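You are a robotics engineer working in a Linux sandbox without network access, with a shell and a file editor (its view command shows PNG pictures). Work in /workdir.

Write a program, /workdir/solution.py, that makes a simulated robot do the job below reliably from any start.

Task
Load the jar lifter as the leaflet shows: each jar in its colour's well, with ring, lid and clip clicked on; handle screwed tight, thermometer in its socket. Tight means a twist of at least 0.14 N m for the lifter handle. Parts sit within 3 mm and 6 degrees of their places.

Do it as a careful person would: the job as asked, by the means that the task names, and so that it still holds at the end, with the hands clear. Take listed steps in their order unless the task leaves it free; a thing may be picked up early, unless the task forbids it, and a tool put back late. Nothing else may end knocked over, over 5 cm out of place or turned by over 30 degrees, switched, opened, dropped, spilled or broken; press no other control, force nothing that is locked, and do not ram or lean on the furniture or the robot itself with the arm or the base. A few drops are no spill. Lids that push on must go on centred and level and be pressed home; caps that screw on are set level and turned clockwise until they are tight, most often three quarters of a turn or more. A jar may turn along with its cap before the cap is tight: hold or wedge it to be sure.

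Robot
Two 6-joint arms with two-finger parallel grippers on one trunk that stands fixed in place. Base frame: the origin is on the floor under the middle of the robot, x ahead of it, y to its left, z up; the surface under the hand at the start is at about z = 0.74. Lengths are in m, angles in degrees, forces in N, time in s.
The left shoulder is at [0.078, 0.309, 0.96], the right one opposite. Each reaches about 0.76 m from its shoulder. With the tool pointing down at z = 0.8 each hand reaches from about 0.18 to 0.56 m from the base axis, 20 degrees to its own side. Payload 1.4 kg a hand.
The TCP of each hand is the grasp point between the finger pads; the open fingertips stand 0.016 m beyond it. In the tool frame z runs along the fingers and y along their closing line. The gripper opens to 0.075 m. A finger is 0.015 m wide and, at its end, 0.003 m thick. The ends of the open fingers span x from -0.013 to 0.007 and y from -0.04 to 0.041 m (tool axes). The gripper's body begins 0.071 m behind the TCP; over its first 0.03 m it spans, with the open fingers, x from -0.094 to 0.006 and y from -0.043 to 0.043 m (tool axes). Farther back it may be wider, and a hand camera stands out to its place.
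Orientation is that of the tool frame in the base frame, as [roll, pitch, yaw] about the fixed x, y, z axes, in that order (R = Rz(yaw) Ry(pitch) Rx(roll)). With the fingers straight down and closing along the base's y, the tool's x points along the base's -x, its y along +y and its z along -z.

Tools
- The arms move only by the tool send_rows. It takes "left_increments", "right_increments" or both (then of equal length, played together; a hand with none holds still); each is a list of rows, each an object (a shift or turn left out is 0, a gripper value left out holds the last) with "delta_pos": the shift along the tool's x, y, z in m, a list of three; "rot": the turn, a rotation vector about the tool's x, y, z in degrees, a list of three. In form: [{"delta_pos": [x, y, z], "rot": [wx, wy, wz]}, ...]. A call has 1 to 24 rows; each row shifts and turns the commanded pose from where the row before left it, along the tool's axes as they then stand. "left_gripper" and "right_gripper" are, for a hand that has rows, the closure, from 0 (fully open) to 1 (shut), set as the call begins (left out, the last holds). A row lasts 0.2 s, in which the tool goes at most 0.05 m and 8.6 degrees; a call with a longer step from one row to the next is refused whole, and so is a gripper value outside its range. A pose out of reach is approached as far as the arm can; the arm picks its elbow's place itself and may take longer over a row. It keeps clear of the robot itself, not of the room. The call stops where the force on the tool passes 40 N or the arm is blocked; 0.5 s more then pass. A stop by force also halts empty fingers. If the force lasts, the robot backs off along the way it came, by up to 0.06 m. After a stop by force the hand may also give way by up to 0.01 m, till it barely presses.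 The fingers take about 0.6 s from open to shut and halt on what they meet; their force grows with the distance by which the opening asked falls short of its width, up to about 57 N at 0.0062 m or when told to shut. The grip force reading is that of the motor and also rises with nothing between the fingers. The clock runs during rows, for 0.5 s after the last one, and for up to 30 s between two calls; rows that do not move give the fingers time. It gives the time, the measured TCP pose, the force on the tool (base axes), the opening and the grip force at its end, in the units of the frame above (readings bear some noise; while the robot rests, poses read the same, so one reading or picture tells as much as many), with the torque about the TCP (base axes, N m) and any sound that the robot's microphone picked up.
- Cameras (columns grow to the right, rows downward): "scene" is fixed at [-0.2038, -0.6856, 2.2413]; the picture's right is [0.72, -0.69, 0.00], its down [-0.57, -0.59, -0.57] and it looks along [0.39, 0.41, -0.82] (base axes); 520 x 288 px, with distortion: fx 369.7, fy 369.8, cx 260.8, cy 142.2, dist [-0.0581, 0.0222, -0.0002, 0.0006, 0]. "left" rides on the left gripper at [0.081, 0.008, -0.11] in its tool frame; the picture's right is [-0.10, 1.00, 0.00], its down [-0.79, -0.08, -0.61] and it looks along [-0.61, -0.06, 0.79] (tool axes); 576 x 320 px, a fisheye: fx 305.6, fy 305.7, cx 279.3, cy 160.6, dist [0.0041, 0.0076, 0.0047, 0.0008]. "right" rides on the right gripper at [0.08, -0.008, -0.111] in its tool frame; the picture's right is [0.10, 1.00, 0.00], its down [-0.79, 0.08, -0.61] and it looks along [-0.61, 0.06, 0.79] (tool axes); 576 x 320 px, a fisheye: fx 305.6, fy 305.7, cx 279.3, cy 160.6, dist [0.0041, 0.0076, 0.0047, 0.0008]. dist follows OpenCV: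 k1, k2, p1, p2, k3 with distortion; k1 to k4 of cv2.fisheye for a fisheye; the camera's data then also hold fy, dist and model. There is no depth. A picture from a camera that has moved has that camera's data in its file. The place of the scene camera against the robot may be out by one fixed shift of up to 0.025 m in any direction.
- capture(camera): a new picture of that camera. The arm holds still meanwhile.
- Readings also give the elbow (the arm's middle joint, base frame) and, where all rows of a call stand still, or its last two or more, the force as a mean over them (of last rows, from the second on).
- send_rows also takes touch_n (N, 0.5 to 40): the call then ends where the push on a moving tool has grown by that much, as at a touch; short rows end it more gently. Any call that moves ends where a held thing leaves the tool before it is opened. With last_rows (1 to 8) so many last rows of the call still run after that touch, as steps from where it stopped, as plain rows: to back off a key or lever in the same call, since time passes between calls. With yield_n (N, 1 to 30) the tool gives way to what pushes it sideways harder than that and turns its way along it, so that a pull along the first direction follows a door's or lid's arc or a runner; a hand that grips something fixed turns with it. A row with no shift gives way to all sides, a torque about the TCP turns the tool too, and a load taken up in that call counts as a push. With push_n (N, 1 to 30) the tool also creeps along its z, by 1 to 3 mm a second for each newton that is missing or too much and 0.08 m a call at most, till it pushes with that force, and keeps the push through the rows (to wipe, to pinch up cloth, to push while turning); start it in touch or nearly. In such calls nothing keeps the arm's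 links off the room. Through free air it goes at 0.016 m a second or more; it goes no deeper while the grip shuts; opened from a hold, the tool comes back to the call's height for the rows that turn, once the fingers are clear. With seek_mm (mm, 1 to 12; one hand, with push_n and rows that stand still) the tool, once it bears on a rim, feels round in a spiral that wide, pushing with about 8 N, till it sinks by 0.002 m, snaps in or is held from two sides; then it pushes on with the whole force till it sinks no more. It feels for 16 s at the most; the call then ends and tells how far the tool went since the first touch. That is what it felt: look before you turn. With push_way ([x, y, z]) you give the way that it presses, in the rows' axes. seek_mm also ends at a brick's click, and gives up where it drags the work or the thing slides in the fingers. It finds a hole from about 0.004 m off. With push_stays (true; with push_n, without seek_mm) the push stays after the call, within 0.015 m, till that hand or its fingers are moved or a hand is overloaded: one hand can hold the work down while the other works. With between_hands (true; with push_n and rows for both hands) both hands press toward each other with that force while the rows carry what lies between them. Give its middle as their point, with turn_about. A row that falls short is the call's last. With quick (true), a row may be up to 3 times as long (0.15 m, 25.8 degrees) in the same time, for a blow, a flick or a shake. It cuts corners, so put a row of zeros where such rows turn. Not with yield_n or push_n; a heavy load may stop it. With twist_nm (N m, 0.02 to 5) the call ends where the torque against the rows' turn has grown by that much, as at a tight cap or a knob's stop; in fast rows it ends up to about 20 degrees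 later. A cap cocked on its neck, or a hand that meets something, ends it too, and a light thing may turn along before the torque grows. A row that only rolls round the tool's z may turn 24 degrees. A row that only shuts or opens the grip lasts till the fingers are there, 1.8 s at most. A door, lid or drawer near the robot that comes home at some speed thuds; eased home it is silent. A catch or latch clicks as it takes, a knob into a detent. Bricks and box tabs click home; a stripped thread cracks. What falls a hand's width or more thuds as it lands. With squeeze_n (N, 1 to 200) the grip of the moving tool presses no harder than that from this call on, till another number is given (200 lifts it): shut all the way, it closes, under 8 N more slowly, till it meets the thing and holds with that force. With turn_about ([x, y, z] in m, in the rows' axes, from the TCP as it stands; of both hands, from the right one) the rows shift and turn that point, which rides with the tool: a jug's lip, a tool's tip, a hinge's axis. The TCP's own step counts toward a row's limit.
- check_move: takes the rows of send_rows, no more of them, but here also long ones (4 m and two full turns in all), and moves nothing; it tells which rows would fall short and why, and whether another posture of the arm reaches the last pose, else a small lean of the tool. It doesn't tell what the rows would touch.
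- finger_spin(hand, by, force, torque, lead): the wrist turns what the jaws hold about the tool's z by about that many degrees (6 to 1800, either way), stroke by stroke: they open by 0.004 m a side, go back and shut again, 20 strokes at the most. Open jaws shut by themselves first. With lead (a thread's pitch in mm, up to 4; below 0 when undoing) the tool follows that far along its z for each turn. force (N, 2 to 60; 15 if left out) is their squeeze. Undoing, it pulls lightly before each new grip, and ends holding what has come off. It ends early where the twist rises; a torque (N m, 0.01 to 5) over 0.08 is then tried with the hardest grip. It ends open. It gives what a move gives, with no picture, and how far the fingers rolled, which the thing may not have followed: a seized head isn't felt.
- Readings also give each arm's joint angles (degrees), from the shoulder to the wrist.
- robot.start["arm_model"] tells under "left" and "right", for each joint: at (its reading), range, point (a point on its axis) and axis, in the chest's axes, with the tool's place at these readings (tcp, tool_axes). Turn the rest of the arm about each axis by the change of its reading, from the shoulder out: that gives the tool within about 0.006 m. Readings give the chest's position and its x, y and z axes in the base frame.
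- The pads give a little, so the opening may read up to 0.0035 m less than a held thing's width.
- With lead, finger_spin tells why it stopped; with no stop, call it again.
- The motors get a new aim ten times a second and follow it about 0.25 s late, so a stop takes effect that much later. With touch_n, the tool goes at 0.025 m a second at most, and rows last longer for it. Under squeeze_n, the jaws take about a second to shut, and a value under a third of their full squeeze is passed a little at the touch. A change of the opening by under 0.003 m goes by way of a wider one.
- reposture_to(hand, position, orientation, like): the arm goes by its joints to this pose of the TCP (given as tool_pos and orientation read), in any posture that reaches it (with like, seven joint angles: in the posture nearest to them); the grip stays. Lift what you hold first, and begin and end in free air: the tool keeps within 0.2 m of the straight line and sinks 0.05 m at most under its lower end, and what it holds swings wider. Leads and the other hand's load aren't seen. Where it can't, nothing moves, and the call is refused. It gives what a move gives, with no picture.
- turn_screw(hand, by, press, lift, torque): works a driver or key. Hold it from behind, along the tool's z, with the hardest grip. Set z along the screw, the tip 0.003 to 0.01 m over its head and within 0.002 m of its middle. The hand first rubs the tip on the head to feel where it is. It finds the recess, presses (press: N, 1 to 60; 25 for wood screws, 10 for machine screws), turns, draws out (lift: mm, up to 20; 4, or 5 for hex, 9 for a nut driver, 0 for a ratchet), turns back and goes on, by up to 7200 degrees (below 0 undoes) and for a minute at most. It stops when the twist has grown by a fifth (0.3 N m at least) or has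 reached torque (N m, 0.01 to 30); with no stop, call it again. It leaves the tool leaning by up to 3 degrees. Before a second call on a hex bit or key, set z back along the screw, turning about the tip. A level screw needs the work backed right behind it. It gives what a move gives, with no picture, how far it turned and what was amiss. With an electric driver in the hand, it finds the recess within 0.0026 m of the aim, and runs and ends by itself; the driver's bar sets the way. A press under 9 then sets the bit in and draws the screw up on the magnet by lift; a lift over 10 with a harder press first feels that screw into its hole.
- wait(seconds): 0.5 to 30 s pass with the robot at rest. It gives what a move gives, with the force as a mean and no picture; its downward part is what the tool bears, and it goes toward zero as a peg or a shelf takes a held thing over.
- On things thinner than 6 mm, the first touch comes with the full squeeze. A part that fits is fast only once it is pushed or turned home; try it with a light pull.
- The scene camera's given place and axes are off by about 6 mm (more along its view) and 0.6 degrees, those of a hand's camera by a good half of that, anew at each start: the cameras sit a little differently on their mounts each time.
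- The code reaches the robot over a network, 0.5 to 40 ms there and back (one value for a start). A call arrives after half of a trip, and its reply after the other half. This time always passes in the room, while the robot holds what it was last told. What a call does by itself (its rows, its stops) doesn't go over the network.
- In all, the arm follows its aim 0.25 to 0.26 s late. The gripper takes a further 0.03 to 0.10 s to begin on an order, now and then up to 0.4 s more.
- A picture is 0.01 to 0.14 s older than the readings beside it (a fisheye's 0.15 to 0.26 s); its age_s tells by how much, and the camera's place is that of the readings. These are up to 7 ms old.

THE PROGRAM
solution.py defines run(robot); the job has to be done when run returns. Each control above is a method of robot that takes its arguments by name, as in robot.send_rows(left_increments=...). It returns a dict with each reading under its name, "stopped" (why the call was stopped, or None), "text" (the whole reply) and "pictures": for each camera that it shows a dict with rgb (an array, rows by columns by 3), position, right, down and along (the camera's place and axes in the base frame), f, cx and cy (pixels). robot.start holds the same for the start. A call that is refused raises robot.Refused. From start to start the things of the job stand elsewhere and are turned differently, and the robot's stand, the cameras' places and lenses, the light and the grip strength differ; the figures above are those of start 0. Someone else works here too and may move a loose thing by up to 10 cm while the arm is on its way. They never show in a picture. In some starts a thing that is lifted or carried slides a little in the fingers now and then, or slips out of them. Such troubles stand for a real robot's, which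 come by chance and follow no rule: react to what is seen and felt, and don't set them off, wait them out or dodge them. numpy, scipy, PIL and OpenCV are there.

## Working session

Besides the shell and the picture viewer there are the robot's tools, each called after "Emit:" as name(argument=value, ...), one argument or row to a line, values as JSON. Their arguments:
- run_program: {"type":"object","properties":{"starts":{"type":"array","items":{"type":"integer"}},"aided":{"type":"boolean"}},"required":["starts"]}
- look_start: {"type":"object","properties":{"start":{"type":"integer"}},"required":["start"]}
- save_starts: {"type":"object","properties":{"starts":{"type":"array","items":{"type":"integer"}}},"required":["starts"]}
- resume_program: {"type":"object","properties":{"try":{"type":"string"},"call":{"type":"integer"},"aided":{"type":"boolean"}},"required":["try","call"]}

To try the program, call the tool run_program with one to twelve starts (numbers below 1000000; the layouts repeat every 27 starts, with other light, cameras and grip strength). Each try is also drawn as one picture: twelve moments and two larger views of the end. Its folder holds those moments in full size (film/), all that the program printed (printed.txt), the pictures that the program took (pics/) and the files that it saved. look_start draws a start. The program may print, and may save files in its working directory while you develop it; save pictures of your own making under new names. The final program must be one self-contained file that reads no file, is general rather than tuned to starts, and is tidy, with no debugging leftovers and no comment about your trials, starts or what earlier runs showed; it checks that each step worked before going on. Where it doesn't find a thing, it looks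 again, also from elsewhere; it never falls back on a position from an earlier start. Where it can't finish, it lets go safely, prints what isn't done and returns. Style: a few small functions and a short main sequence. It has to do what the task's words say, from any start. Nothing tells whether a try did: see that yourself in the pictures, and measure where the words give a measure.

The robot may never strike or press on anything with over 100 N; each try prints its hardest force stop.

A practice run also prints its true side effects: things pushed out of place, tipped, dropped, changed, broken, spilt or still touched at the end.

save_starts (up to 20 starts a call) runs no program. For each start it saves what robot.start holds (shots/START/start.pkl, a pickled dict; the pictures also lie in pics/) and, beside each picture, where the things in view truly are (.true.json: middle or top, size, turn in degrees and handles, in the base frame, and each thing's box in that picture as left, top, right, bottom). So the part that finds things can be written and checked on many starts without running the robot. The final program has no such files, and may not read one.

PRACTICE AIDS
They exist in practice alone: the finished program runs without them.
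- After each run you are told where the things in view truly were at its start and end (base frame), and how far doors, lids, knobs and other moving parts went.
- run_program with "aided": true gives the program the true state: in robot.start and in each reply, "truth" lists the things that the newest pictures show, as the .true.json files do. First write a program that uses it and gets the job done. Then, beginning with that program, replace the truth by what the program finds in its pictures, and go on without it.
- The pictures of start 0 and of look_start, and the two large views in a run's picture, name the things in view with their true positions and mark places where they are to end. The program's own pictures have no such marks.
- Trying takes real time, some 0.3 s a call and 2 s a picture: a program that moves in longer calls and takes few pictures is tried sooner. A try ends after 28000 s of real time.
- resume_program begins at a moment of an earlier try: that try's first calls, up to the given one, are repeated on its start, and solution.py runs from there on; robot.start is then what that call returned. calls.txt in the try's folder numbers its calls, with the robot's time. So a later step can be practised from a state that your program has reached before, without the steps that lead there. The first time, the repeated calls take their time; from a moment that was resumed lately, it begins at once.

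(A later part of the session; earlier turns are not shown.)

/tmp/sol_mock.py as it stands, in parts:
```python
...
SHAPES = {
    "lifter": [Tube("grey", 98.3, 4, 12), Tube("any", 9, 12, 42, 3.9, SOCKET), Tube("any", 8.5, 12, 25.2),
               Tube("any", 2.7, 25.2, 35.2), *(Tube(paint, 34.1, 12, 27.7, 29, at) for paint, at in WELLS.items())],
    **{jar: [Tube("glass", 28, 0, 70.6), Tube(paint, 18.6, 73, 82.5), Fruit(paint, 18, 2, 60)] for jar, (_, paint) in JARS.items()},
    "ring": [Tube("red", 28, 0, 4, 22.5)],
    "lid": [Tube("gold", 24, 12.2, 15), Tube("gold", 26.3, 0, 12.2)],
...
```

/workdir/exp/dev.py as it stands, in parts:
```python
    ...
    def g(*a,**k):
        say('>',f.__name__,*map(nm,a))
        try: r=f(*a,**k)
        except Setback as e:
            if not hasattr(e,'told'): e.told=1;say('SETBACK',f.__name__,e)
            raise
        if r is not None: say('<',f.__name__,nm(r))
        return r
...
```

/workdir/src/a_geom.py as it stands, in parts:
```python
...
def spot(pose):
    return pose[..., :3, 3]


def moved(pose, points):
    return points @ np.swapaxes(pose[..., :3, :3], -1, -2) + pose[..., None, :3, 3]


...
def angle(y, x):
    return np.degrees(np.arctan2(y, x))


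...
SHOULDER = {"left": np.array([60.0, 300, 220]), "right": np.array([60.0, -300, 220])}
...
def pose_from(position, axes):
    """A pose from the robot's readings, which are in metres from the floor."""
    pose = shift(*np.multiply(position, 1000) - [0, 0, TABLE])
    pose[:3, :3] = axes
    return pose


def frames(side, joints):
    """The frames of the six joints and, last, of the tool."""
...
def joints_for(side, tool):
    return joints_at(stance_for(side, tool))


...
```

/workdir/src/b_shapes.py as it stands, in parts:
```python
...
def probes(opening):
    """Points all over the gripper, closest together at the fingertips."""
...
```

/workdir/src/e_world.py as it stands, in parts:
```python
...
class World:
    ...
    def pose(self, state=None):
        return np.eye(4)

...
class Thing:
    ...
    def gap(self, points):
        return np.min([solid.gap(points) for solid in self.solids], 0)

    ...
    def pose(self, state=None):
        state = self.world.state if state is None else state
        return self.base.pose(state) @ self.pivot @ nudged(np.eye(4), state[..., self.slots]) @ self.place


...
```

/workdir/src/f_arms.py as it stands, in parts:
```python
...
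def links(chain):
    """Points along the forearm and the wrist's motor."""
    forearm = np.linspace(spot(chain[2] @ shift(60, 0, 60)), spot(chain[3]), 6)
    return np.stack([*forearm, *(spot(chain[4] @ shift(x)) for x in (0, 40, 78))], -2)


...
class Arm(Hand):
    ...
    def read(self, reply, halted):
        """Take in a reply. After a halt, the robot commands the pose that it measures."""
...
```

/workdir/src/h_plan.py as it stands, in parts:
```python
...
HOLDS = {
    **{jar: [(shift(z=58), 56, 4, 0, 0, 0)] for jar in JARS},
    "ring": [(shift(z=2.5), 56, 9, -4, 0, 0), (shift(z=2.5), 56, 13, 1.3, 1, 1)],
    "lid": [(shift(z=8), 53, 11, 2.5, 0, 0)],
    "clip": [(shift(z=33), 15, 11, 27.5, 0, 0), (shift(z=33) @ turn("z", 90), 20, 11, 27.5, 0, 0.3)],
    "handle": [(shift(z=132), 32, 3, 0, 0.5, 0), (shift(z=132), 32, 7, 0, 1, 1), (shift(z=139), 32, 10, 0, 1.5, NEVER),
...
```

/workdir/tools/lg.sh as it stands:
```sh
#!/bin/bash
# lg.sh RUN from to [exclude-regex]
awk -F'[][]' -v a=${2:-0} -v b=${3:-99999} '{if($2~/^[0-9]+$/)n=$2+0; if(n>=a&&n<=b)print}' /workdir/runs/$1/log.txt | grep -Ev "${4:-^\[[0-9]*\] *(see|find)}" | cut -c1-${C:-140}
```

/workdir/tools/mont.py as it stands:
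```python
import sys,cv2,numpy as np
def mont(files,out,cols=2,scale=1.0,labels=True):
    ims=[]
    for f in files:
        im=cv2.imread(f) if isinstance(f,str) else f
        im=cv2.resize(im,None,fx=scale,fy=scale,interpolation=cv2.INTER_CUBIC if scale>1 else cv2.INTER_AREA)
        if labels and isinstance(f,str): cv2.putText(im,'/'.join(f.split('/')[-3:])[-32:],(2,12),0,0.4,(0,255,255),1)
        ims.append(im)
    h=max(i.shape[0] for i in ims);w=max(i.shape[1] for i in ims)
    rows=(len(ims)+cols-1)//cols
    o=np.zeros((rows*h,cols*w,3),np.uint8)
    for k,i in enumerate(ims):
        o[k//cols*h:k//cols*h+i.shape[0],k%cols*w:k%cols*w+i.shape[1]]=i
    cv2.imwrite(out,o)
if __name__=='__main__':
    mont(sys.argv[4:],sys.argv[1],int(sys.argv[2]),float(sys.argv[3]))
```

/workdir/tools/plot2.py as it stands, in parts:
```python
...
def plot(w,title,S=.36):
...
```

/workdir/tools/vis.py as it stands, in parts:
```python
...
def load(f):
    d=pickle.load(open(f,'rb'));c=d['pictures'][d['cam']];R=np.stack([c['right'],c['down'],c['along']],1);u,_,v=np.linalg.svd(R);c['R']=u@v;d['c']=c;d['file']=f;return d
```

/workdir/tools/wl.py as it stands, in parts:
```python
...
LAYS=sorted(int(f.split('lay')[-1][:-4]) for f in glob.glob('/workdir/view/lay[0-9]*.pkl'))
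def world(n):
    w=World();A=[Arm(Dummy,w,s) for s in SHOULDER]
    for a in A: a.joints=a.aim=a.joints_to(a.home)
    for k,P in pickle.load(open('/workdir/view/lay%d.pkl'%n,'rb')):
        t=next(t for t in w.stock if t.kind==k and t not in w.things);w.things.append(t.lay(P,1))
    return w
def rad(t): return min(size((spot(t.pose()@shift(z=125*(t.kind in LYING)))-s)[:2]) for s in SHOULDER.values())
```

```bash
cd /workdir && C=150 tools/lg.sh 028_start56 585 622 '^\[[0-9]*\] *(find|JOLT|> survey|> recover)' | grep -v "see . \(lifter\|block\|board\|clip\|lid\)" | head -40; C=150 tools/lg.sh 028_start56 970 975 'zzz' | head; python3 tools/raw.py 028_start56 973 978 | cut -c1-250; cat tools/raw.py
```

```text
[587] HOME T [-0.2 -0.9 0.1 0.1 -0.1 -108.1] Fz [-0.1 2.5] 
[587] > release L [425 78 12] .. L
[591]  see L plum jar T m0.65 c0.49 s0.92 z0.4 [0.2 -0.2 0.8 0.5 -0.0] err[4.9 7.2 1.2] at[420 70 53] t0/0.5 y-21
[593]  see L plum jar T m0.71 c0.55 s0.93 z0.6 [-0.0 -0.1 0.1 -0.1 0.0] err[4.9 7.2 1.3] at[420 70 53] t0/0.3 y-21
[593] < release T
[593] SEATED [plum jar/lift] [0.0 0.0 0.0 0.0 -0.0 0.0]
[593] < fill T
[593] > fill [ring/goos]
[593] > pick ring1 <L w56 lean30 c1.8> 2
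[597]  see L ring1 T m0.88 c0.82 s0.88 z0.9 [-0.1 0.1 0.0 -0.0 -0.0] err[8.7 7.1 0.0] at[458 -142 22] t0/0.0 y-91
[597]  see L ring2 T m0.90 c0.82 s0.88 z1.2 [-0.1 0.8 0.0 -0.0 -0.0] err[10.4 6.8 0.0] at[456 -228 22] t0/0.0 y-91
[599]  see L ring1 T m0.91 c0.79 s0.88 z1.1 [-0.1 0.1 0.0 -0.0 -0.0] err[8.7 7.0 0.0] at[458 -142 22] t0/0.0 y-91
[599]  see L ring2 T m0.89 c0.76 s0.64 z0.5 [-0.1 0.1 0.0 -0.0 -0.0] err[10.4 6.7 0.0] at[456 -228 22] t0/0.0 y-91
[599]  see L ring0 T m0.77 c0.71 s0.49 z1.0 [0.2 0.6 -0.0 0.0 -0.0] err[12.0 5.8 0.0] at[454 -314 22] t0/0.0 y-91
[605]  see L ring1 T m0.89 c0.75 s0.87 z0.8 [-0.0 0.0 0.0 -0.0 -0.0] err[8.7 6.9 0.0] at[458 -142 22] t0/0.0 y-91
[605] AT [-0.3 -0.4 0.1 -0.2 0.7 0.6] q [-48 66 -38 -57 0 7] cant1 droop [4.0 -1.7 4.4 -1.0 -0.3 -0.1]
[608]  see L ring1 T m0.88 c0.77 s0.90 z1.1 [0.6 -0.4 0.3 -0.4 0.9] err[8.6 6.6 1.7] at[457 -143 59] t2/1.5 y-95
[608]  see L ring2 T m0.87 c0.72 s0.59 z1.6 [-0.0 0.0 0.0 -0.0 -0.0] err[10.3 6.4 0.0] at[456 -228 22] t0/0.0 y-91
[608]  see L ring0 T m0.81 c0.83 s0.88 z0.7 [0.1 0.2 -0.0 0.0 0.0] err[11.8 6.0 0.0] at[454 -314 22] t0/0.0 y-91
[608] > insert L [ring/goos]
[614]  see L ring1 T m0.90 c0.94 s0.28 z0.5 [0.5 0.1 -0.2 -0.0 0.1] err[6.2 8.1 -0.1] at[513 15 123] t1/0.5 y-45
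[614]  see L gooseberry jar T m0.61 c0.90 s0.44 z0.8 [0.2 0.1 0.0 -0.0 0.0] err[5.8 8.1 0.5] at[515 21 53] t0/0.0 y-39
[616]  see L gooseberry jar T m0.58 c0.65 s0.52 z0.6 [-0.1 -0.0 0.0 0.0 -0.0] err[5.7 8.1 0.5] at[515 21 53] t0/0.0 y-39
[616]  see L ring1 T m0.87 c0.86 s0.32 z0.6 [0.1 -0.0 -0.1 -0.2 -0.2] err[5.2 8.2 -1.2] at[516 20 108] t1/0.5 y-45
[619]  see L gooseberry jar T m0.63 c0.51 s0.48 z1.2 [-0.2 -0.1 0.0 0.0 -0.0] err[5.4 8.0 0.5] at[515 21 53] t0/0.0 y-39
[619]  see L ring1 T m0.88 c0.87 s0.44 z0.6 [0.1 0.0 -0.1 0.0 -0.2] err[6.4 9.0 -1.7] at[515 19 103] t1/1.3 y-42
[619] AIM [1.0 -1.1 15.2 -0.9 1.4 140.6] calls 2
[622] RUB 1 [4.0 1.4 11.3 -0.3 0.1 138.2]
[970]  see R lifter T m0.74 c0.68 s0.53 z0.1 [0.0 0.0 0.0 -0.0 -0.0] err[4.9 7.3 0.0] at[453 19 21] t0/0.0 y-88
[970]  see R ring2 T m0.91 c0.91 s0.79 z0.8 [0.9 -0.5 0.6 -0.2 0.1] err[5.4 6.8 0.7] at[425 -36 86] t0/0.3 y-17
[972]  see R lifter T m0.71 c0.67 s0.56 z1.0 [-0.1 0.0 -0.0 -0.0 0.0] err[4.6 7.4 0.0] at[453 19 21] t0/0.0 y-88
[972]  see R ring2 T m0.89 c0.84 s0.81 z0.3 [0.0 0.1 -0.0 0.0 -0.0] err[5.4 6.9 0.7] at[425 -36 86] t0/0.3 y-17
[972] < release T
[972] SEATED [ring/apri] [0.0 0.0 0.0 0.0 -0.0 -0.0]
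[972] < fill T
[972] > fill [ring/plum]
[972] > pick ring1 <L w56 lean-10 c1.7> 0
[975]  !! ["left hand out of reach, approached as far as the arm can: row 17 (row 17: the arm would meet the robot's body; short by 0.011 m and 1.0 de
973 r 24  [326, -429, 226] op66.0 ff0 F [1, 0, 0] T [-6, -2, -2] [-25.2, 12.9, 93.0, 72.1, 90.5, -3.1] 
974 r 14  [196, -483, 260] op66.0 ff0 F [1, -1, 0] T [2, 2, -1] [-53.5, 4.7, 96.3, 84.4, 91.4, 5.3] 
975 l 19 g69 [204, 319, 105] op69.0 ff0 F [0, 1, 1] T [0, 1, -1] [-26.8, -3.8, 144.2, 47.8, 82.7, 38.9] 
976 l 3 g69 [204, 318, 104] op69.0 ff0 F [1, 0, 0] T [2, 6, -2] [-26.6, -3.8, 144.4, 47.6, 82.7, 39.1] 
977 l 3 g69 [204, 318, 104] op69.0 ff0 F [1, 0, 1] T [3, 4, 0] [-26.6, -3.8, 144.5, 47.6, 82.7, 39.1] 
import pickle,sys
for n,kw,r in pickle.load(open('/workdir/runs/%s/log.pkl'%sys.argv[1],'rb')):
    if int(sys.argv[2])<=n<=int(sys.argv[3]):
        s='left' if 'left_increments' in kw else 'right';j=r[s+'_joint angles'];g=kw.get(s+'_gripper')
        print(n,s[0],len(kw[s+'_increments']),'' if g is None else 'g%.0f'%(75-75*g),[round(1000*x) for x in r[s+'_tool_pos'][:2]]+[round(1000*r[s+'_tool_pos'][2]-740)],'op%.1f'%(1000*r[s+'_opening']),'ff%.0f'%r[s+'_finger_force'],'F',[round(x) for x in r.get(s+'_mean force',r[s+'_force'])],'T',[round(100*x) for x in r[s+'_torque']],j[:2]+j[3:],r.get('heard',''))
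```

```bash
cd /workdir && C=150 tools/lg.sh 028_start60 740 1200 '^\[[0-9]*\] *(see|find|JOLT|> survey|> recover)' | head -70; echo;  C=150 tools/lg.sh 028_start75 685 830 '^\[[0-9]*\] *(see|find|JOLT|> survey|> recover)' | head -40
```

```text
[755] AIM [1.0 1.1 11.0 0.3 0.2 152.7] calls 7
[760] HOME T [0.3 0.0 -0.9 -0.1 0.3 150.4] Fz [0.6 4.9 9.0 12.6] 
[760] > release R [384 -93 88] .. R
[766] < release T
[766] SEATED [lid/apri] [0.0 0.0 0.0 -0.0 0.0 0.0]
[766] < fill T
[766] > fill [lid/plum]
[766] > pick lid1 <R w53 lean-10 c0.7> 2
[781] AT [6.0 1.3 -0.5 -0.2 0.8 -2.5] q [16 16 62 -72 -9 65] cant1 droop [2.6 -1.8 1.6 0.1 -0.1 0.1]
[782] CLASP 53 58.50
[782] SETBACK pick the fingers missed the lid
[819] > uncover lid1
[819] > pick thermometer <R w38 lean49 c0.1>
[834] AT [-0.6 -0.1 0.6 -0.1 0.9 -1.6] q [-49 44 35 -44 22 -31] cant1 droop [3.9 -1.3 2.7 -0.0 -0.4 0.1]
[837] > put_down R None
[842] > release R [216 -72 3] .. R
[848] < release T
[849] > pick lid1 <R w53 lean-10 c0.5> 2
[856] AT [-1.0 -0.1 -0.4 0.2 0.0 -0.1] q [-15 23 50 -62 3 -20] cant0 droop [3.6 -1.3 3.2 -0.1 -0.2 0.3]
[859] > insert R [lid/plum]
[877] AIM [0.5 0.6 10.7 -0.8 0.2 -81.5] calls 9
[882] HOME T [-0.5 -0.3 -1.4 0.5 -0.0 -83.6] Fz [1.2 4.1 8.9 13.7] 
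[882] > release R [381 14 88] .. R
[888] < release T
[888] SEATED [lid/plum] [0.0 -0.0 0.0 -0.0 0.0 0.0]
[888] < fill T
[888] > fill [clip/goos]
[888] > pick clip1 <L w15 lean35 c0.7> 2
[907] AT [-1.2 -0.5 0.2 -0.3 0.6 0.2] q [-11 41 10 -85 10 15] cant0 droop [0.3 -2.9 -5.3 -0.0 0.7 0.0]
[910] > insert L [clip/goos]
[912]  !! stopped in row 10 (left hand): the held thing left the tool; the commanded pose is now the ['heard: thud']
[912] SETBACK insert the clip slipped out
[948] > pick clip0 <L w15 lean35 c0.7> 2
[970] AT [-1.9 -2.1 0.5 1.1 0.1 0.8] q [-20 65 -38 -54 -23 -40] cant0 droop [0.1 -1.8 -2.8 0.1 0.3 -0.3]
[973] > insert L [clip/goos]
[995] AIM [1.2 0.3 27.5 -1.7 0.4 177.7] calls 12
[998] RUB 1 [2.3 0.3 21.0 -0.3 -0.3 179.8]
[1006] AIM [1.0 -0.9 27.1 -0.3 0.6 178.8] calls 4
[1009] RUB 0.60 [2.6 -0.0 21.2 0.1 0.2 -179.9]
[1018] AIM [0.8 -0.9 27.1 -1.1 -0.4 -179.0] calls 5
[1021] RUB 1.40 [1.5 3.6 21.0 -0.3 1.2 -180.0]
[1037] AIM [0.6 -1.5 28.4 -0.1 0.9 177.3] calls 12
[1039]  !! ['heard: snap']
[1039] HOME T [2.5 1.1 -0.3 -0.4 0.4 179.6] Fz [0.5] snap
[1039] > release L [475 -40 80] .. L
[1045] < release T
[1045] SEATED [clip/goos] [0.0 0.0 0.0 -0.0 -0.0 0.0]
[1045] < fill T
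[1045] > fill [clip/apri]
[1045] > pick clip2 <L w20 lean25 c0.8> 2
[1066] AT [-0.1 0.2 -0.7 -0.1 -0.2 1.1] q [2 59 -29 -55 -10 -22] cant0 droop [2.1 -3.8 2.0 -0.1 0.0 -0.5]
[1069] > insert L [clip/apri]
[1090] AIM [1.7 -0.2 26.8 0.7 -1.3 178.6] calls 12
[1093]  !! ['heard: snap']
[1093] HOME T [-2.5 0.6 -2.2 0.8 -0.2 179.5] Fz [1.0 6.5] snap
[1093] > release L [383 -94 80] .. L
[1099] < release T
[1099] SEATED [clip/apri] [-0.0 0.0 0.0 0.0 -0.0 -0.0]
[1099] < fill T
[1099] > fill [clip/plum]
[1099] > uncover clip1
[1099] > rake clip1
[1099] SHOVE L r135 c267 [-12.1 9.2] tilt65
[1099] SHOVE R r135 c637 [-31.5 -44.8] tilt0
[1099] SETBACK rake the clip can't be drawn nearer
[1135] > uncover clip1
[1135] > rake clip1
[1135] SHOVE L r141 c243 [-6.1 13.8] tilt65
[1135] SHOVE R r141 c625 [34.4 -42.8] tilt0
[1135] SETBACK rake the clip can't be drawn nearer

[685] HOME T [-0.5 -1.3 -1.8 0.0 0.5 143.6] Fz [1.4 8.0 10.3 14.3] 
[685] > release R [422 -47 88] .. R
[691] < release T
[691] SEATED [lid/apri] [0.0 0.0 0.0 0.0 0.0 0.0]
[691] < fill T
[691] > fill [lid/plum]
[691] > uncover lid2
[691] > rake lid2
[691] SHOVE L r724 c8142 [-44.3 32.5] tilt65
[691] SHOVE R r724 c823 [-0.1 -17.0] tilt61
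[691] SETBACK rake the lid can't be drawn nearer
[726] > uncover lid2
[726] > rake lid2
[726] SHOVE L r723 c8145 [-41.6 35.6] tilt65
[726] SHOVE R r723 c738 [-3.1 18.8] tilt62
[746] AT [-0.3 0.4 0.3 -0.0 -0.7 -0.6] q [0 91 -59 -89 14 73] cant53 droop [-0.3 1.6 1.6 0.1 -0.3 0.1]
[780] > uncover lid2
[780] > rake lid2
[780] SHOVE L r725 c7999 [-49.1 24.7] tilt65
[780] SHOVE R r725 c783 [-5.8 45.1] tilt61
[780] SETBACK rake the lid can't be drawn nearer
[812] > uncover lid2
[812] > rake lid2
[812] SHOVE L r726 c8017 [-48.5 25.6] tilt65
[812] SHOVE R r726 c807 [1.6 -18.6] tilt59
[812] SETBACK rake the lid can't be drawn nearer
```

```bash
cd /workdir; ls runs/028_start55 | grep -v snap; grep -h "slipped\|left the tool" runs/028*/log.txt | cut -c1-100; grep SETBACK runs/028_start5[68]/log.txt | head -3;  grep SETBACK runs/028_start58/log.txt | head -1; grep SETBACK runs/028_start66/log.txt
```

```text
calls.txt
film
film.png
log.pkl
log.txt
pics
printed.txt
solution.py
[742]  !! stopped in row 10 (left hand): the held thing left the tool; the commanded pose is now the
[742] SETBACK survey the left arm stopped in row 10 (left hand): the held thing left the tool; the c
[386]  !! stopped in row 10 (left hand): the held thing left the tool; the commanded pose is now the
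[386] SETBACK insert the plum jar slipped out
[912]  !! stopped in row 10 (left hand): the held thing left the tool; the commanded pose is now the
[912] SETBACK insert the clip slipped out
[87]  !! stopped in row 15 (left hand): the held thing left the tool; the commanded pose is now the 
[87] SETBACK put_down the handle slipped out
[83]  !! stopped in row 8 (right hand): the held thing left the tool; the commanded pose is now the 
[83] SETBACK put_down the handle slipped out
runs/028_start56/log.txt:[404] SETBACK pick the gooseberry jar is not where it was
runs/028_start56/log.txt:[694] SETBACK insert the ring won't go into its seat
runs/028_start56/log.txt:[726] SETBACK insert the ring can't be fitted as it is held
[386] SETBACK insert the plum jar slipped out
[95] SETBACK pick the lifter is not where it was
[548] SETBACK insert the apricot jar doesn't sit right
```

```bash
cd /workdir && cat tools/plot2.py tools/wl.py tools/s1.py tools/core.py; ls tools; cat tools/mk2.sh
```

```text
exec(open('/workdir/tools/wl.py').read())
COL=dict(grey=(170,170,170),green=(0,180,0),orange=(0,140,255),apricot=(0,140,255),purple=(130,0,100),red=(0,0,255),gold=(0,210,210),black=(0,0,0),steel=(255,120,0),brown=(60,100,150),any=(90,90,90),glass=(230,220,200))
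def plot(w,title,S=.36):
    P=lambda p:np.c_[240-p[:,1]*S,330-p[:,0]*S].round().astype(np.int32)
    im=np.full((320,480,3),255,np.uint8)
    for s in SHOULDER.values():
        c=tuple(P(s[None])[0].tolist());cv2.circle(im,c,4,(0,0,0),-1)
        for r in(480,650): cv2.circle(im,c,int(r*S),(220,220,220),1)
    for t in sorted(w.things,key=lambda t:t.pose()[2,3]):
        if t.kind=='hand':continue
        for s in t.solids: cv2.fillConvexPoly(im,cv2.convexHull(P(moved(t.pose(),np.vstack([s.skin,s.edges(np.ones(3))[:,:3]])))),COL[s.paint] if t.kind!='shelf' else (235,235,235))
    cv2.putText(im,str(title),(5,20),0,0.7,(0,0,0),2);cv2.rectangle(im,(0,0),(479,319),(0,0,0),1);return im
if __name__=='__main__': mont([plot(world(int(n)),n) for n in sys.argv[1:]],'view/a.png',4,1.0)
exec(open('/workdir/tools/core.py').read())
LAYS=sorted(int(f.split('lay')[-1][:-4]) for f in glob.glob('/workdir/view/lay[0-9]*.pkl'))
def world(n):
    w=World();A=[Arm(Dummy,w,s) for s in SHOULDER]
    for a in A: a.joints=a.aim=a.joints_to(a.home)
    for k,P in pickle.load(open('/workdir/view/lay%d.pkl'%n,'rb')):
        t=next(t for t in w.stock if t.kind==k and t not in w.things);w.things.append(t.lay(P,1))
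    return w
def rad(t): return min(size((spot(t.pose()@shift(z=125*(t.kind in LYING)))-s)[:2]) for s in SHOULDER.values())
# seat feasibility per layout: least cost of each seat (everything loose removed)
exec(open('/workdir/tools/wl.py').read())
a=sys.argv[1].split(':');w=world(int(a[0]));L=w.lifter
if len(a)>1: L.lay(shift(float(a[1]),float(a[2]))@turn('z',float(a[3])),1)
w.things=[t for t in w.things if t.kind not in HOLDS and (len(a)==1 or t.kind not in('block','board'))]
out=[]
for s in seats_in_order(w):
    p=next(t for t in w.stock if t.kind==s.kind and t not in w.things)
    le=leans_at(p,s.pose());(arm,h),c=min(le.items(),key=lambda kv:kv[1].min())
    T=h.tools[0,c.argmin()];out.append('%s %s%.1f/%.0f'%(s.kind[:2],arm.side[0],c.min(),angle(size(T[:2,2]),-T[2,2])))
    w.things.append(p.put(s.base,s.pose(),0.01))
print(sys.argv[1],spot(L.pose())[:2].round(),'%.0f'%angle(L.pose()[1,0],L.pose()[0,0]),' '.join(out))
import glob,sys,os,pickle,time
os.environ['OMP_NUM_THREADS']=os.environ['OPENBLAS_NUM_THREADS']='1'
sys.path.insert(0,'/workdir/tools')
from mont import mont
for _f in sorted(glob.glob('/workdir/src/[a-y]_*.py')): exec(compile(open(_f).read(),_f,'exec'))
cv2.setNumThreads(1)
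np.set_printoptions(precision=2,suppress=True,linewidth=200)
exec(open('/workdir/exp/dev.py').read())
def draw(m,w=None,zoom=320,text=''):
    px=m.pixels(m.points)[0]
    if len(px)==0: return np.zeros((zoom,zoom,3),'u1')
    c=(px.min(0)+px.max(0))/2;w=w or max(np.ptp(px,axis=0).max()*1.15+10,40);s=zoom/w
    im=cv2.warpAffine(m.picture.data['rgb'][...,::-1].copy(),np.array([[-s,0,zoom/2+s*c[0]],[0,-s,zoom/2+s*c[1]]]),(zoom,zoom),flags=cv2.INTER_CUBIC)
    g=m.trust*np.exp(-m.miss**2/2) if hasattr(m,'miss') and len(m.miss)==len(px) else np.zeros(len(px))
    for p,k in zip(px,g): cv2.circle(im,tuple(np.round((zoom/2-s*(p-c))*16).astype(int)),14,(0,255,0) if k>.5 else (255,0,0),-1,cv2.LINE_AA,4)
    cv2.putText(im,'%s e%.2f c%.2f s%.2f z%.1f'%(text,m.edge,m.colour,m.seen,size(m.z)),(2,12),0,0.42,(0,255,255),1)
    return im

class Dummy:
    start=pickle.load(open('/workdir/shots/0/start.pkl','rb'))
def thaw(f):
    d=pickle.load(gzip.open(f))
    if 'all' in d: w=unfreeze(d,Dummy)
    else:
        w=World();A=[Arm(Dummy,w,s) for s in SHOULDER]
        for t in d['things']: t['kind']+=' jar'*(t['kind']+' jar' in JARS)
        w.things=w.things[1:]+[Thing(w,t['kind']) for t in d['things'][2:]];O=[w]+w.arms+w.things
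        for a,v in zip(A,d['arms']): vars(a).update(v);a.held=O[v['held']] if v['held'] else None;a.body.solids=gripper(round(a.opening))
        for t,v in zip(w.things,d['things']): vars(t).update(v);t.base=O[v['base']]
        w.state,w.cov=d['state'],d['cov'];w.lifter=next(t for t in w.things if t.kind=='lifter')
    a=w.arms[d['cam']=='right'];return w,a,Picture(d['pic'],a),d['truth']
def snap(run,n): return thaw('/workdir/runs/%s/snap%04d.pkl'%(run,n))
def snaps(run): return sorted(int(f[-8:-4]) for f in glob.glob('/workdir/runs/%s/snap*.pkl'%run))
aims.py
core.py
crops.py
d3.py
dims.py
dims2.py
f1.py
f2.py
f3.py
f4.py
feas.py
fing.py
fing2.py
fing3.py
fing4.py
g1.py
g2.py
g3.py
h1.py
kin.py
kin2.py
lay.py
lg.sh
lif.py
mem.py
mk2.sh
mock.py
mock2.py
mont.py
mv.py
par.sh
peck.py
pf.py
pics.py
pl.py
plot2.py
plotlay.py
r1.py
raw.py
s1.py
see.py
slide.py
sm.py
sub.py
t1.py
t10.py
t11.py
t12.py
t13.py
t14.py
t2.py
t3.py
t4.py
t5.py
t6.py
t7.py
t8.py
t9.py
tr.py
u1.py
u2.py
u3.py
u4.py
u5.py
vis.py
wl.py
#!/bin/bash
# mock on layouts, print condensed logs
cd /workdir; printf '%s\n' "$@" | xargs -P2 -I{} sh -c "timeout ${T:-280} python3 tools/mock2.py {} > /tmp/mockout{} 2>&1"
for n in "$@"; do echo "== $(tail -1 /tmp/mockout$n)"; grep -E "${G:-direct|pick|SETBACK|Error|cpu|observe}" /tmp/mock$n/log.txt | cut -c1-${C:-110} | head -${H:-14}; done
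```

```bash
cd /workdir && ls view/lay*.pkl | wc -l; cat > /tmp/p.py <<'E'
exec(open('/workdir/tools/plot2.py').read().split("if __name__")[0])
print(LAYS)
mont([plot(world(int(n)),n) for n in LAYS],'view/a.png',5,0.8)
for n in LAYS:
    w=world(n);L=w.lifter
    print(n,spot(L.pose())[:2].round(),'y%.0f'%angle(L.pose()[1,0],L.pose()[0,0]),'r%.0f'%rad(L),'far:',[(t.kind[:4],round(rad(t))) for t in w.things if t.kind in HOLDS and rad(t)>620])
E
python3 /tmp/p.py
```

```text
27
[0, 1, 2, 3, 4, 5, 6, 7, 8, 9, 10, 11, 12, 13, 14, 15, 16, 17, 18, 19, 20, 21, 22, 23, 24, 25, 26]
0 [397.0  23.0] y108 r436 far: [('lid', 681)]
1 [548.0  -6.0] y-89 r570 far: [('hand', 625)]
2 [453.0  19.0] y-88 r483 far: [('hand', 644), ('ther', 631)]
3 [545.0 -42.0] y-92 r550 far: [('hand', 636)]
4 [447.0 141.0] y-95 r418 far: [('ther', 712)]
5 [389.0  65.0] y-96 r405 far: [('apri', 623), ('hand', 729), ('clip', 639)]
6 [418.0 -32.0] y-88 r447 far: []
7 [346.0  25.0] y-102 r397 far: []
8 [ 462.0 -101.0] y-90 r448 far: [('lid', 646), ('hand', 622)]
9 [445.0  46.0] y-92 r461 far: [('ther', 703)]
10 [436.0  94.0] y-91 r428 far: [('hand', 628)]
11 [466.0  -9.0] y-90 r499 far: [('hand', 673), ('clip', 638)]
12 [447.0 -91.0] y-94 r440 far: [('lid', 657)]
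13 [439.0 -39.0] y-92 r460 far: [('lid', 670)]
14 [446.0  11.0] y-92 r482 far: [('lid', 658), ('hand', 623), ('clip', 652)]
15 [460.0 100.0] y-90 r447 far: [('lid', 688)]
16 [475.0 126.0] y-112 r450 far: [('plum', 642), ('hand', 662)]
17 [ 460.0 -100.0] y-90 r447 far: [('lid', 741), ('hand', 636), ('clip', 625)]
18 [456.0 115.0] y-90 r437 far: [('lid', 675), ('hand', 716)]
19 [397.0 -71.0] y120 r407 far: [('hand', 633)]
20 [422.0  -9.0] y-90 r464 far: [('lid', 625), ('ther', 677), ('hand', 627)]
21 [454.0  10.0] y-87 r489 far: [('lid', 644), ('lid', 724)]
22 [455.0  12.0] y-1 r489 far: [('goos', 631), ('lid', 651), ('ther', 696)]
23 [491.0  96.0] y-88 r477 far: [('apri', 660), ('lid', 626), ('hand', 637)]
24 [448.0 -18.0] y92 r480 far: [('hand', 630)]
25 [449.0  -6.0] y93 r487 far: [('goos', 648), ('lid', 622), ('ther', 698)]
26 [430.0 116.0] y-81 r413 far: [('plum', 632)]
```

View /workdir/view/a.png

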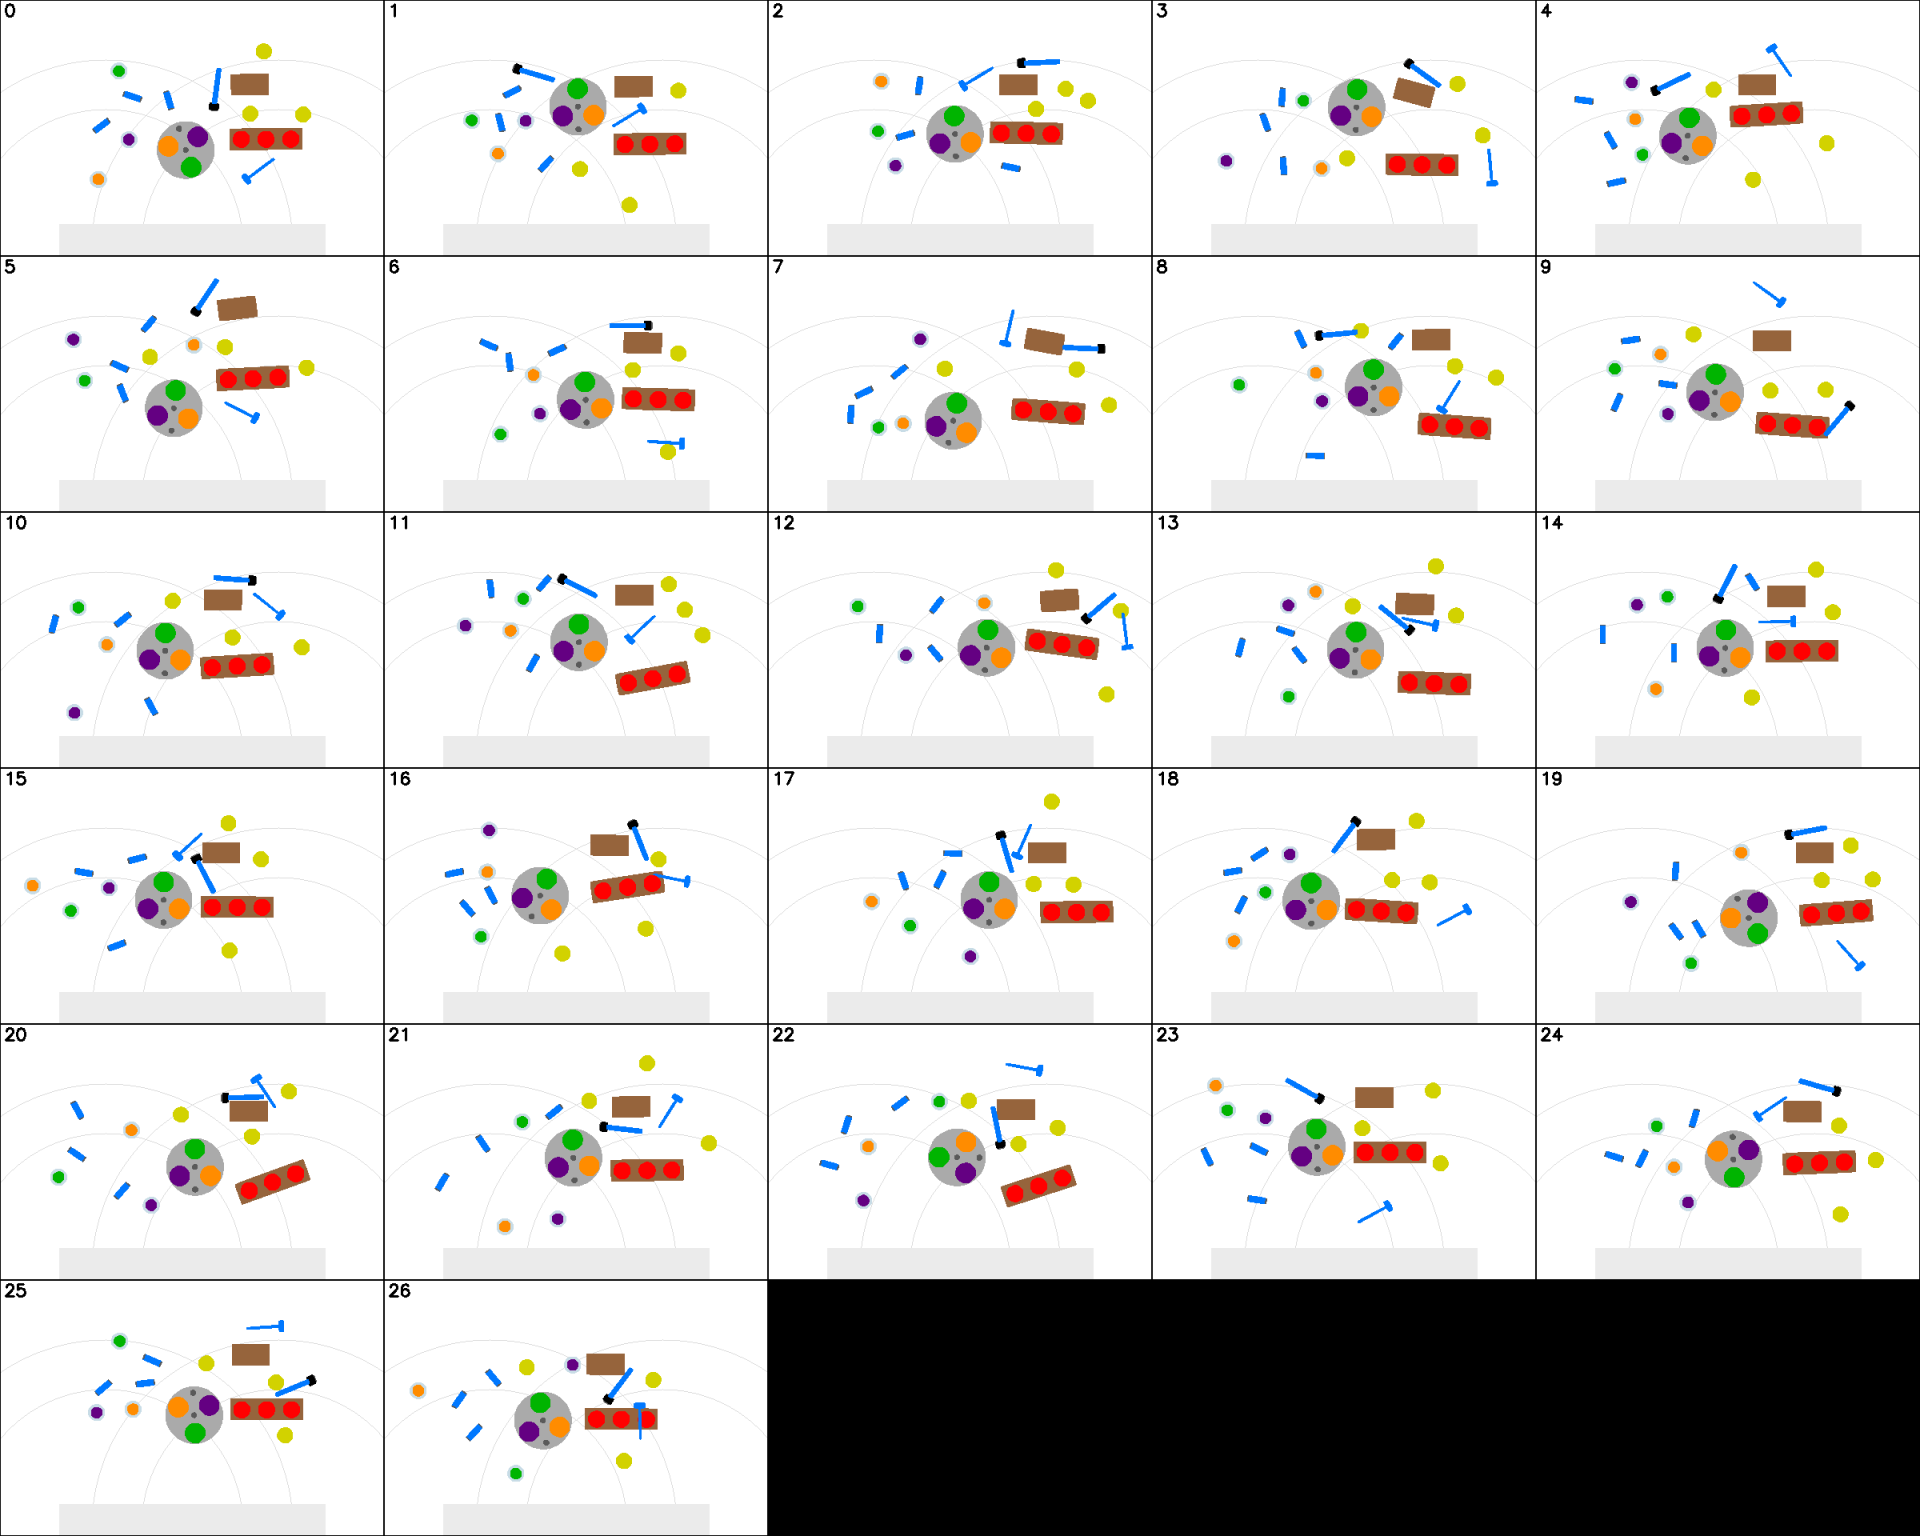

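```bash
cd /workdir && cat > /tmp/b.py <<'E'
exec(open('/workdir/tools/core.py').read())
shelf=SHAPES['shelf'][0]
bad=[];ok=[]
for f in sorted(glob.glob('runs/02[3-8]*/log.pkl')+glob.glob('runs/01[4-9]*/log.pkl')):
    try: L=pickle.load(open(f,'rb'))
    except Exception: continue
    for e in L:
        if len(e)!=3: continue
        n,kw,r=e
        for s in SHOULDER:
            if s+'_increments' in kw:
                T=pose_from(r[s+'_tool_pos'],Rotation.from_euler('xyz',r[s+'_orientation'],degrees=True).as_matrix())
                q=joints_for(s,T);ch=np.array(frames(s,q));P=moved(T,probes(60));g=shelf.gap(P);lg=shelf.gap(links(ch))
                row=(f.split('/')[1],n,s[0],spot(T).round(),q.round(),round(g.min()),probes(60)[g.argmin()].round(),P[g.argmin()].round(),round(lg.min()))
                (bad if "robot's body" in r['text'] else ok).append(row)
seen=set()
for b in bad:
    k=(b[0],tuple((b[3]/25).round()))
    if k not in seen: seen.add(k);print('BAD',*b)
ok.sort(key=lambda r:r[5]);seen=set();c=0
for b in ok:
    k=tuple((b[3]/30).round())
    if k not in seen and c<14: seen.add(k);print('ok',*b);c+=1
E
python3 /tmp/b.py | cut -c1-170; grep -h -o "the arm would [^;]*" runs/*/log.txt | sort | uniq -c
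```

```text
BAD 014_start19 54 r [237.0 139.0  91.0] [ 73.0  50.0 -22.0 -30.0   1.0  82.0] 0 [-82.0  55.0 -57.0] [140.0 121.0 148.0] 93
BAD 014_start19 234 r [128.0   2.0 140.0] [ 62.0  28.0   9.0 -24.0  17.0 -57.0] -24 [ 5.0 33.0 16.0] [116.0  34.0 125.0] 108
BAD 028_start56 186 l [309.0  99.0 107.0] [-55.0  14.0  36.0 -57.0  45.0  80.0] 21 [  98.0   11.0 -131.0] [161.0  32.0 130.0] 91
BAD 028_start56 975 l [204.0 319.0 105.0] [ 27.0  -4.0  54.0 -42.0  -7.0  39.0] 22 [ -2.0  53.0 -81.0] [162.0 356.0 183.0] 95
BAD 028_start56 1055 l [205.0 310.0  96.0] [ 25.0  -2.0  56.0 -45.0  -8.0  41.0] 23 [ -2.0  53.0 -81.0] [163.0 348.0 174.0] 95
BAD 028_start56 1304 l [206.0 293.0 120.0] [ 19.0  -9.0  54.0 -38.0  -8.0  46.0] 24 [  5.0  45.0 -29.0] [164.0 312.0 149.0] 110
BAD 028_start75 403 l [209.0 240.0  88.0] [-32.0   3.0  51.0 -47.0   3.0 -26.0] 30 [ 83.0 -18.0 -97.0] [158.0 290.0 195.0] 104
BAD 028_start75 407 l [209.0 240.0  87.0] [-32.0   3.0  51.0 -47.0   3.0 -26.0] 30 [ 83.0 -18.0 -97.0] [158.0 290.0 195.0] 104
ok 014_start19 233 r [119.0 -21.0 161.0] [ 62.0  22.0  13.0 -21.0  16.0 -54.0] -23 [-8.0 31.0 16.0] [117.0  10.0 142.0] 115
ok 014_start19 232 r [113.0 -66.0 181.0] [ 61.0  13.0  20.0 -18.0  12.0 -49.0] -4 [-9.0 33.0 16.0] [110.0 -34.0 161.0] 138
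ok 014_start19 52 r [237.0 138.0  97.0] [ 73.0  49.0 -23.0 -29.0   1.0  82.0] -1 [-82.0  55.0 -57.0] [139.0 120.0 154.0] 99
ok 014_start19 230 r [ 145.0 -143.0  188.0] [ 55.0  -4.0  32.0 -21.0  -1.0 -32.0] 4 [-9.0 33.0 16.0] [ 139.0 -111.0  169.0] 174
ok 014_start19 231 r [ 121.0 -110.0  189.0] [ 59.0   4.0  26.0 -17.0   6.0 -42.0] 4 [-9.0 33.0 16.0] [117.0 -78.0 169.0] 156
ok 014_start19 50 r [231.0 134.0 125.0] [ 73.0  47.0 -25.0 -23.0   1.0  82.0] 10 [-75.0  34.0 -46.0] [150.0 133.0 172.0] 127
ok 014_start19 229 r [ 178.0 -165.0  187.0] [ 48.0 -13.0  37.0 -27.0  -4.0 -19.0] 19 [ 5.0 32.0  3.0] [ 159.0 -139.0  182.0] 191
ok 028_start62 892 r [213.0 103.0  72.0] [ 67.0  30.0  17.0 -74.0  11.0  19.0] 19 [-26.0  55.0 -62.0] [159.0  98.0 140.0] 76
ok 028_start56 1074 l [202.0 303.0 128.0] [ 24.0  -8.0  52.0 -35.0  -9.0  43.0] 20 [  5.0  45.0 -29.0] [160.0 322.0 158.0] 116
ok 028_start56 997 l [203.0 316.0 103.0] [ 26.0  -4.0  55.0 -42.0  -8.0  39.0] 21 [ -2.0  53.0 -81.0] [161.0 354.0 182.0] 93
ok 028_start56 998 l [202.0 314.0 136.0] [ 26.0  -9.0  50.0 -33.0  -8.0  40.0] 21 [  5.0  45.0 -29.0] [161.0 333.0 165.0] 124
ok 028_start62 895 r [215.0 105.0  52.0] [ 67.0  33.0  19.0 -78.0  11.0  20.0] 21 [-26.0  55.0 -62.0] [161.0  99.0 120.0] 77
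ok 028_start75 463 l [233.0  47.0  69.0] [-42.0  22.0  34.0 -56.0 -11.0  78.0] 21 [ 98.0  11.0 -97.0] [161.0  13.0 182.0] 149
ok 023_start11 1588 l [ 206.0 -107.0  138.0] [-70.0  35.0  -9.0 -40.0   3.0  14.0] 22 [  5.0 -45.0 -29.0] [ 162.0 -123.0  166.0] 145
      5 the arm would meet the other arm
     47 the arm would meet the robot's body
```

```bash
cd /workdir && cat tools/lay.py | head -20; python3 - <<'E'
import json,glob
for n in range(27):
    T={}
    for f in glob.glob('/workdir/shots/%d/pics/*.true.json'%n):
        d=json.load(open(f));d=d if isinstance(d,list) else d.get('things',d)
        for t in d:
            if not any(k in t['name'] for k in('jar','ring','lid','clip','handle','thermo','block')): T[t['name']]=t
    print(n,'; '.join('%s %s %s y%s'%(k[:12],[round(1000*x) for x in t.get('centre',t.get('top',[0]))[:2]],[round(1000*x) for x in t['size']],t.get('yaw')) for k,t in T.items() if 'leaf' in k or 'table' in k or (t.get('centre') and 100<1000*t['centre'][0]<900 and abs(t['centre'][1])<.8)))
E
```

```text
import json,numpy as np
def things(s):
    out=[]
    for c in ['scene','left','right']:
        for t in json.load(open(f'/workdir/shots/{s}/pics/000_{c}.true.json'))['things']:
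            if not any(o['name']==t['name'] and np.allclose(o['centre'],t['centre']) for o in out): out.append(t)
    return out
if __name__=='__main__':
    import collections
    for s in range(40):
        T=things(s)
        print(s,len(T),[(t['centre'],t['yaw']) for t in T if t['name']=='jar lifter'],[(t['centre'],t['yaw']) for t in T if t['name']=='ring board'])
    sz=collections.defaultdict(set)
    for s in range(40):
        for t in things(s): sz[t['name']].add((tuple(t['size']),t['tilt'],tuple(t['foot_top_z']),tuple(k for k in t if k not in 'name centre size yaw tilt foot_top_z box'.split())))
    for k,v in sz.items(): print(k,v)
0 
1 
2 
3 
4 
5 
6 
7 
8 
9 
10 
11 
12 
13 
14 
15 
16 
17 
18 
19 
20 
21 
22 
23 
24 
25 
26 
```

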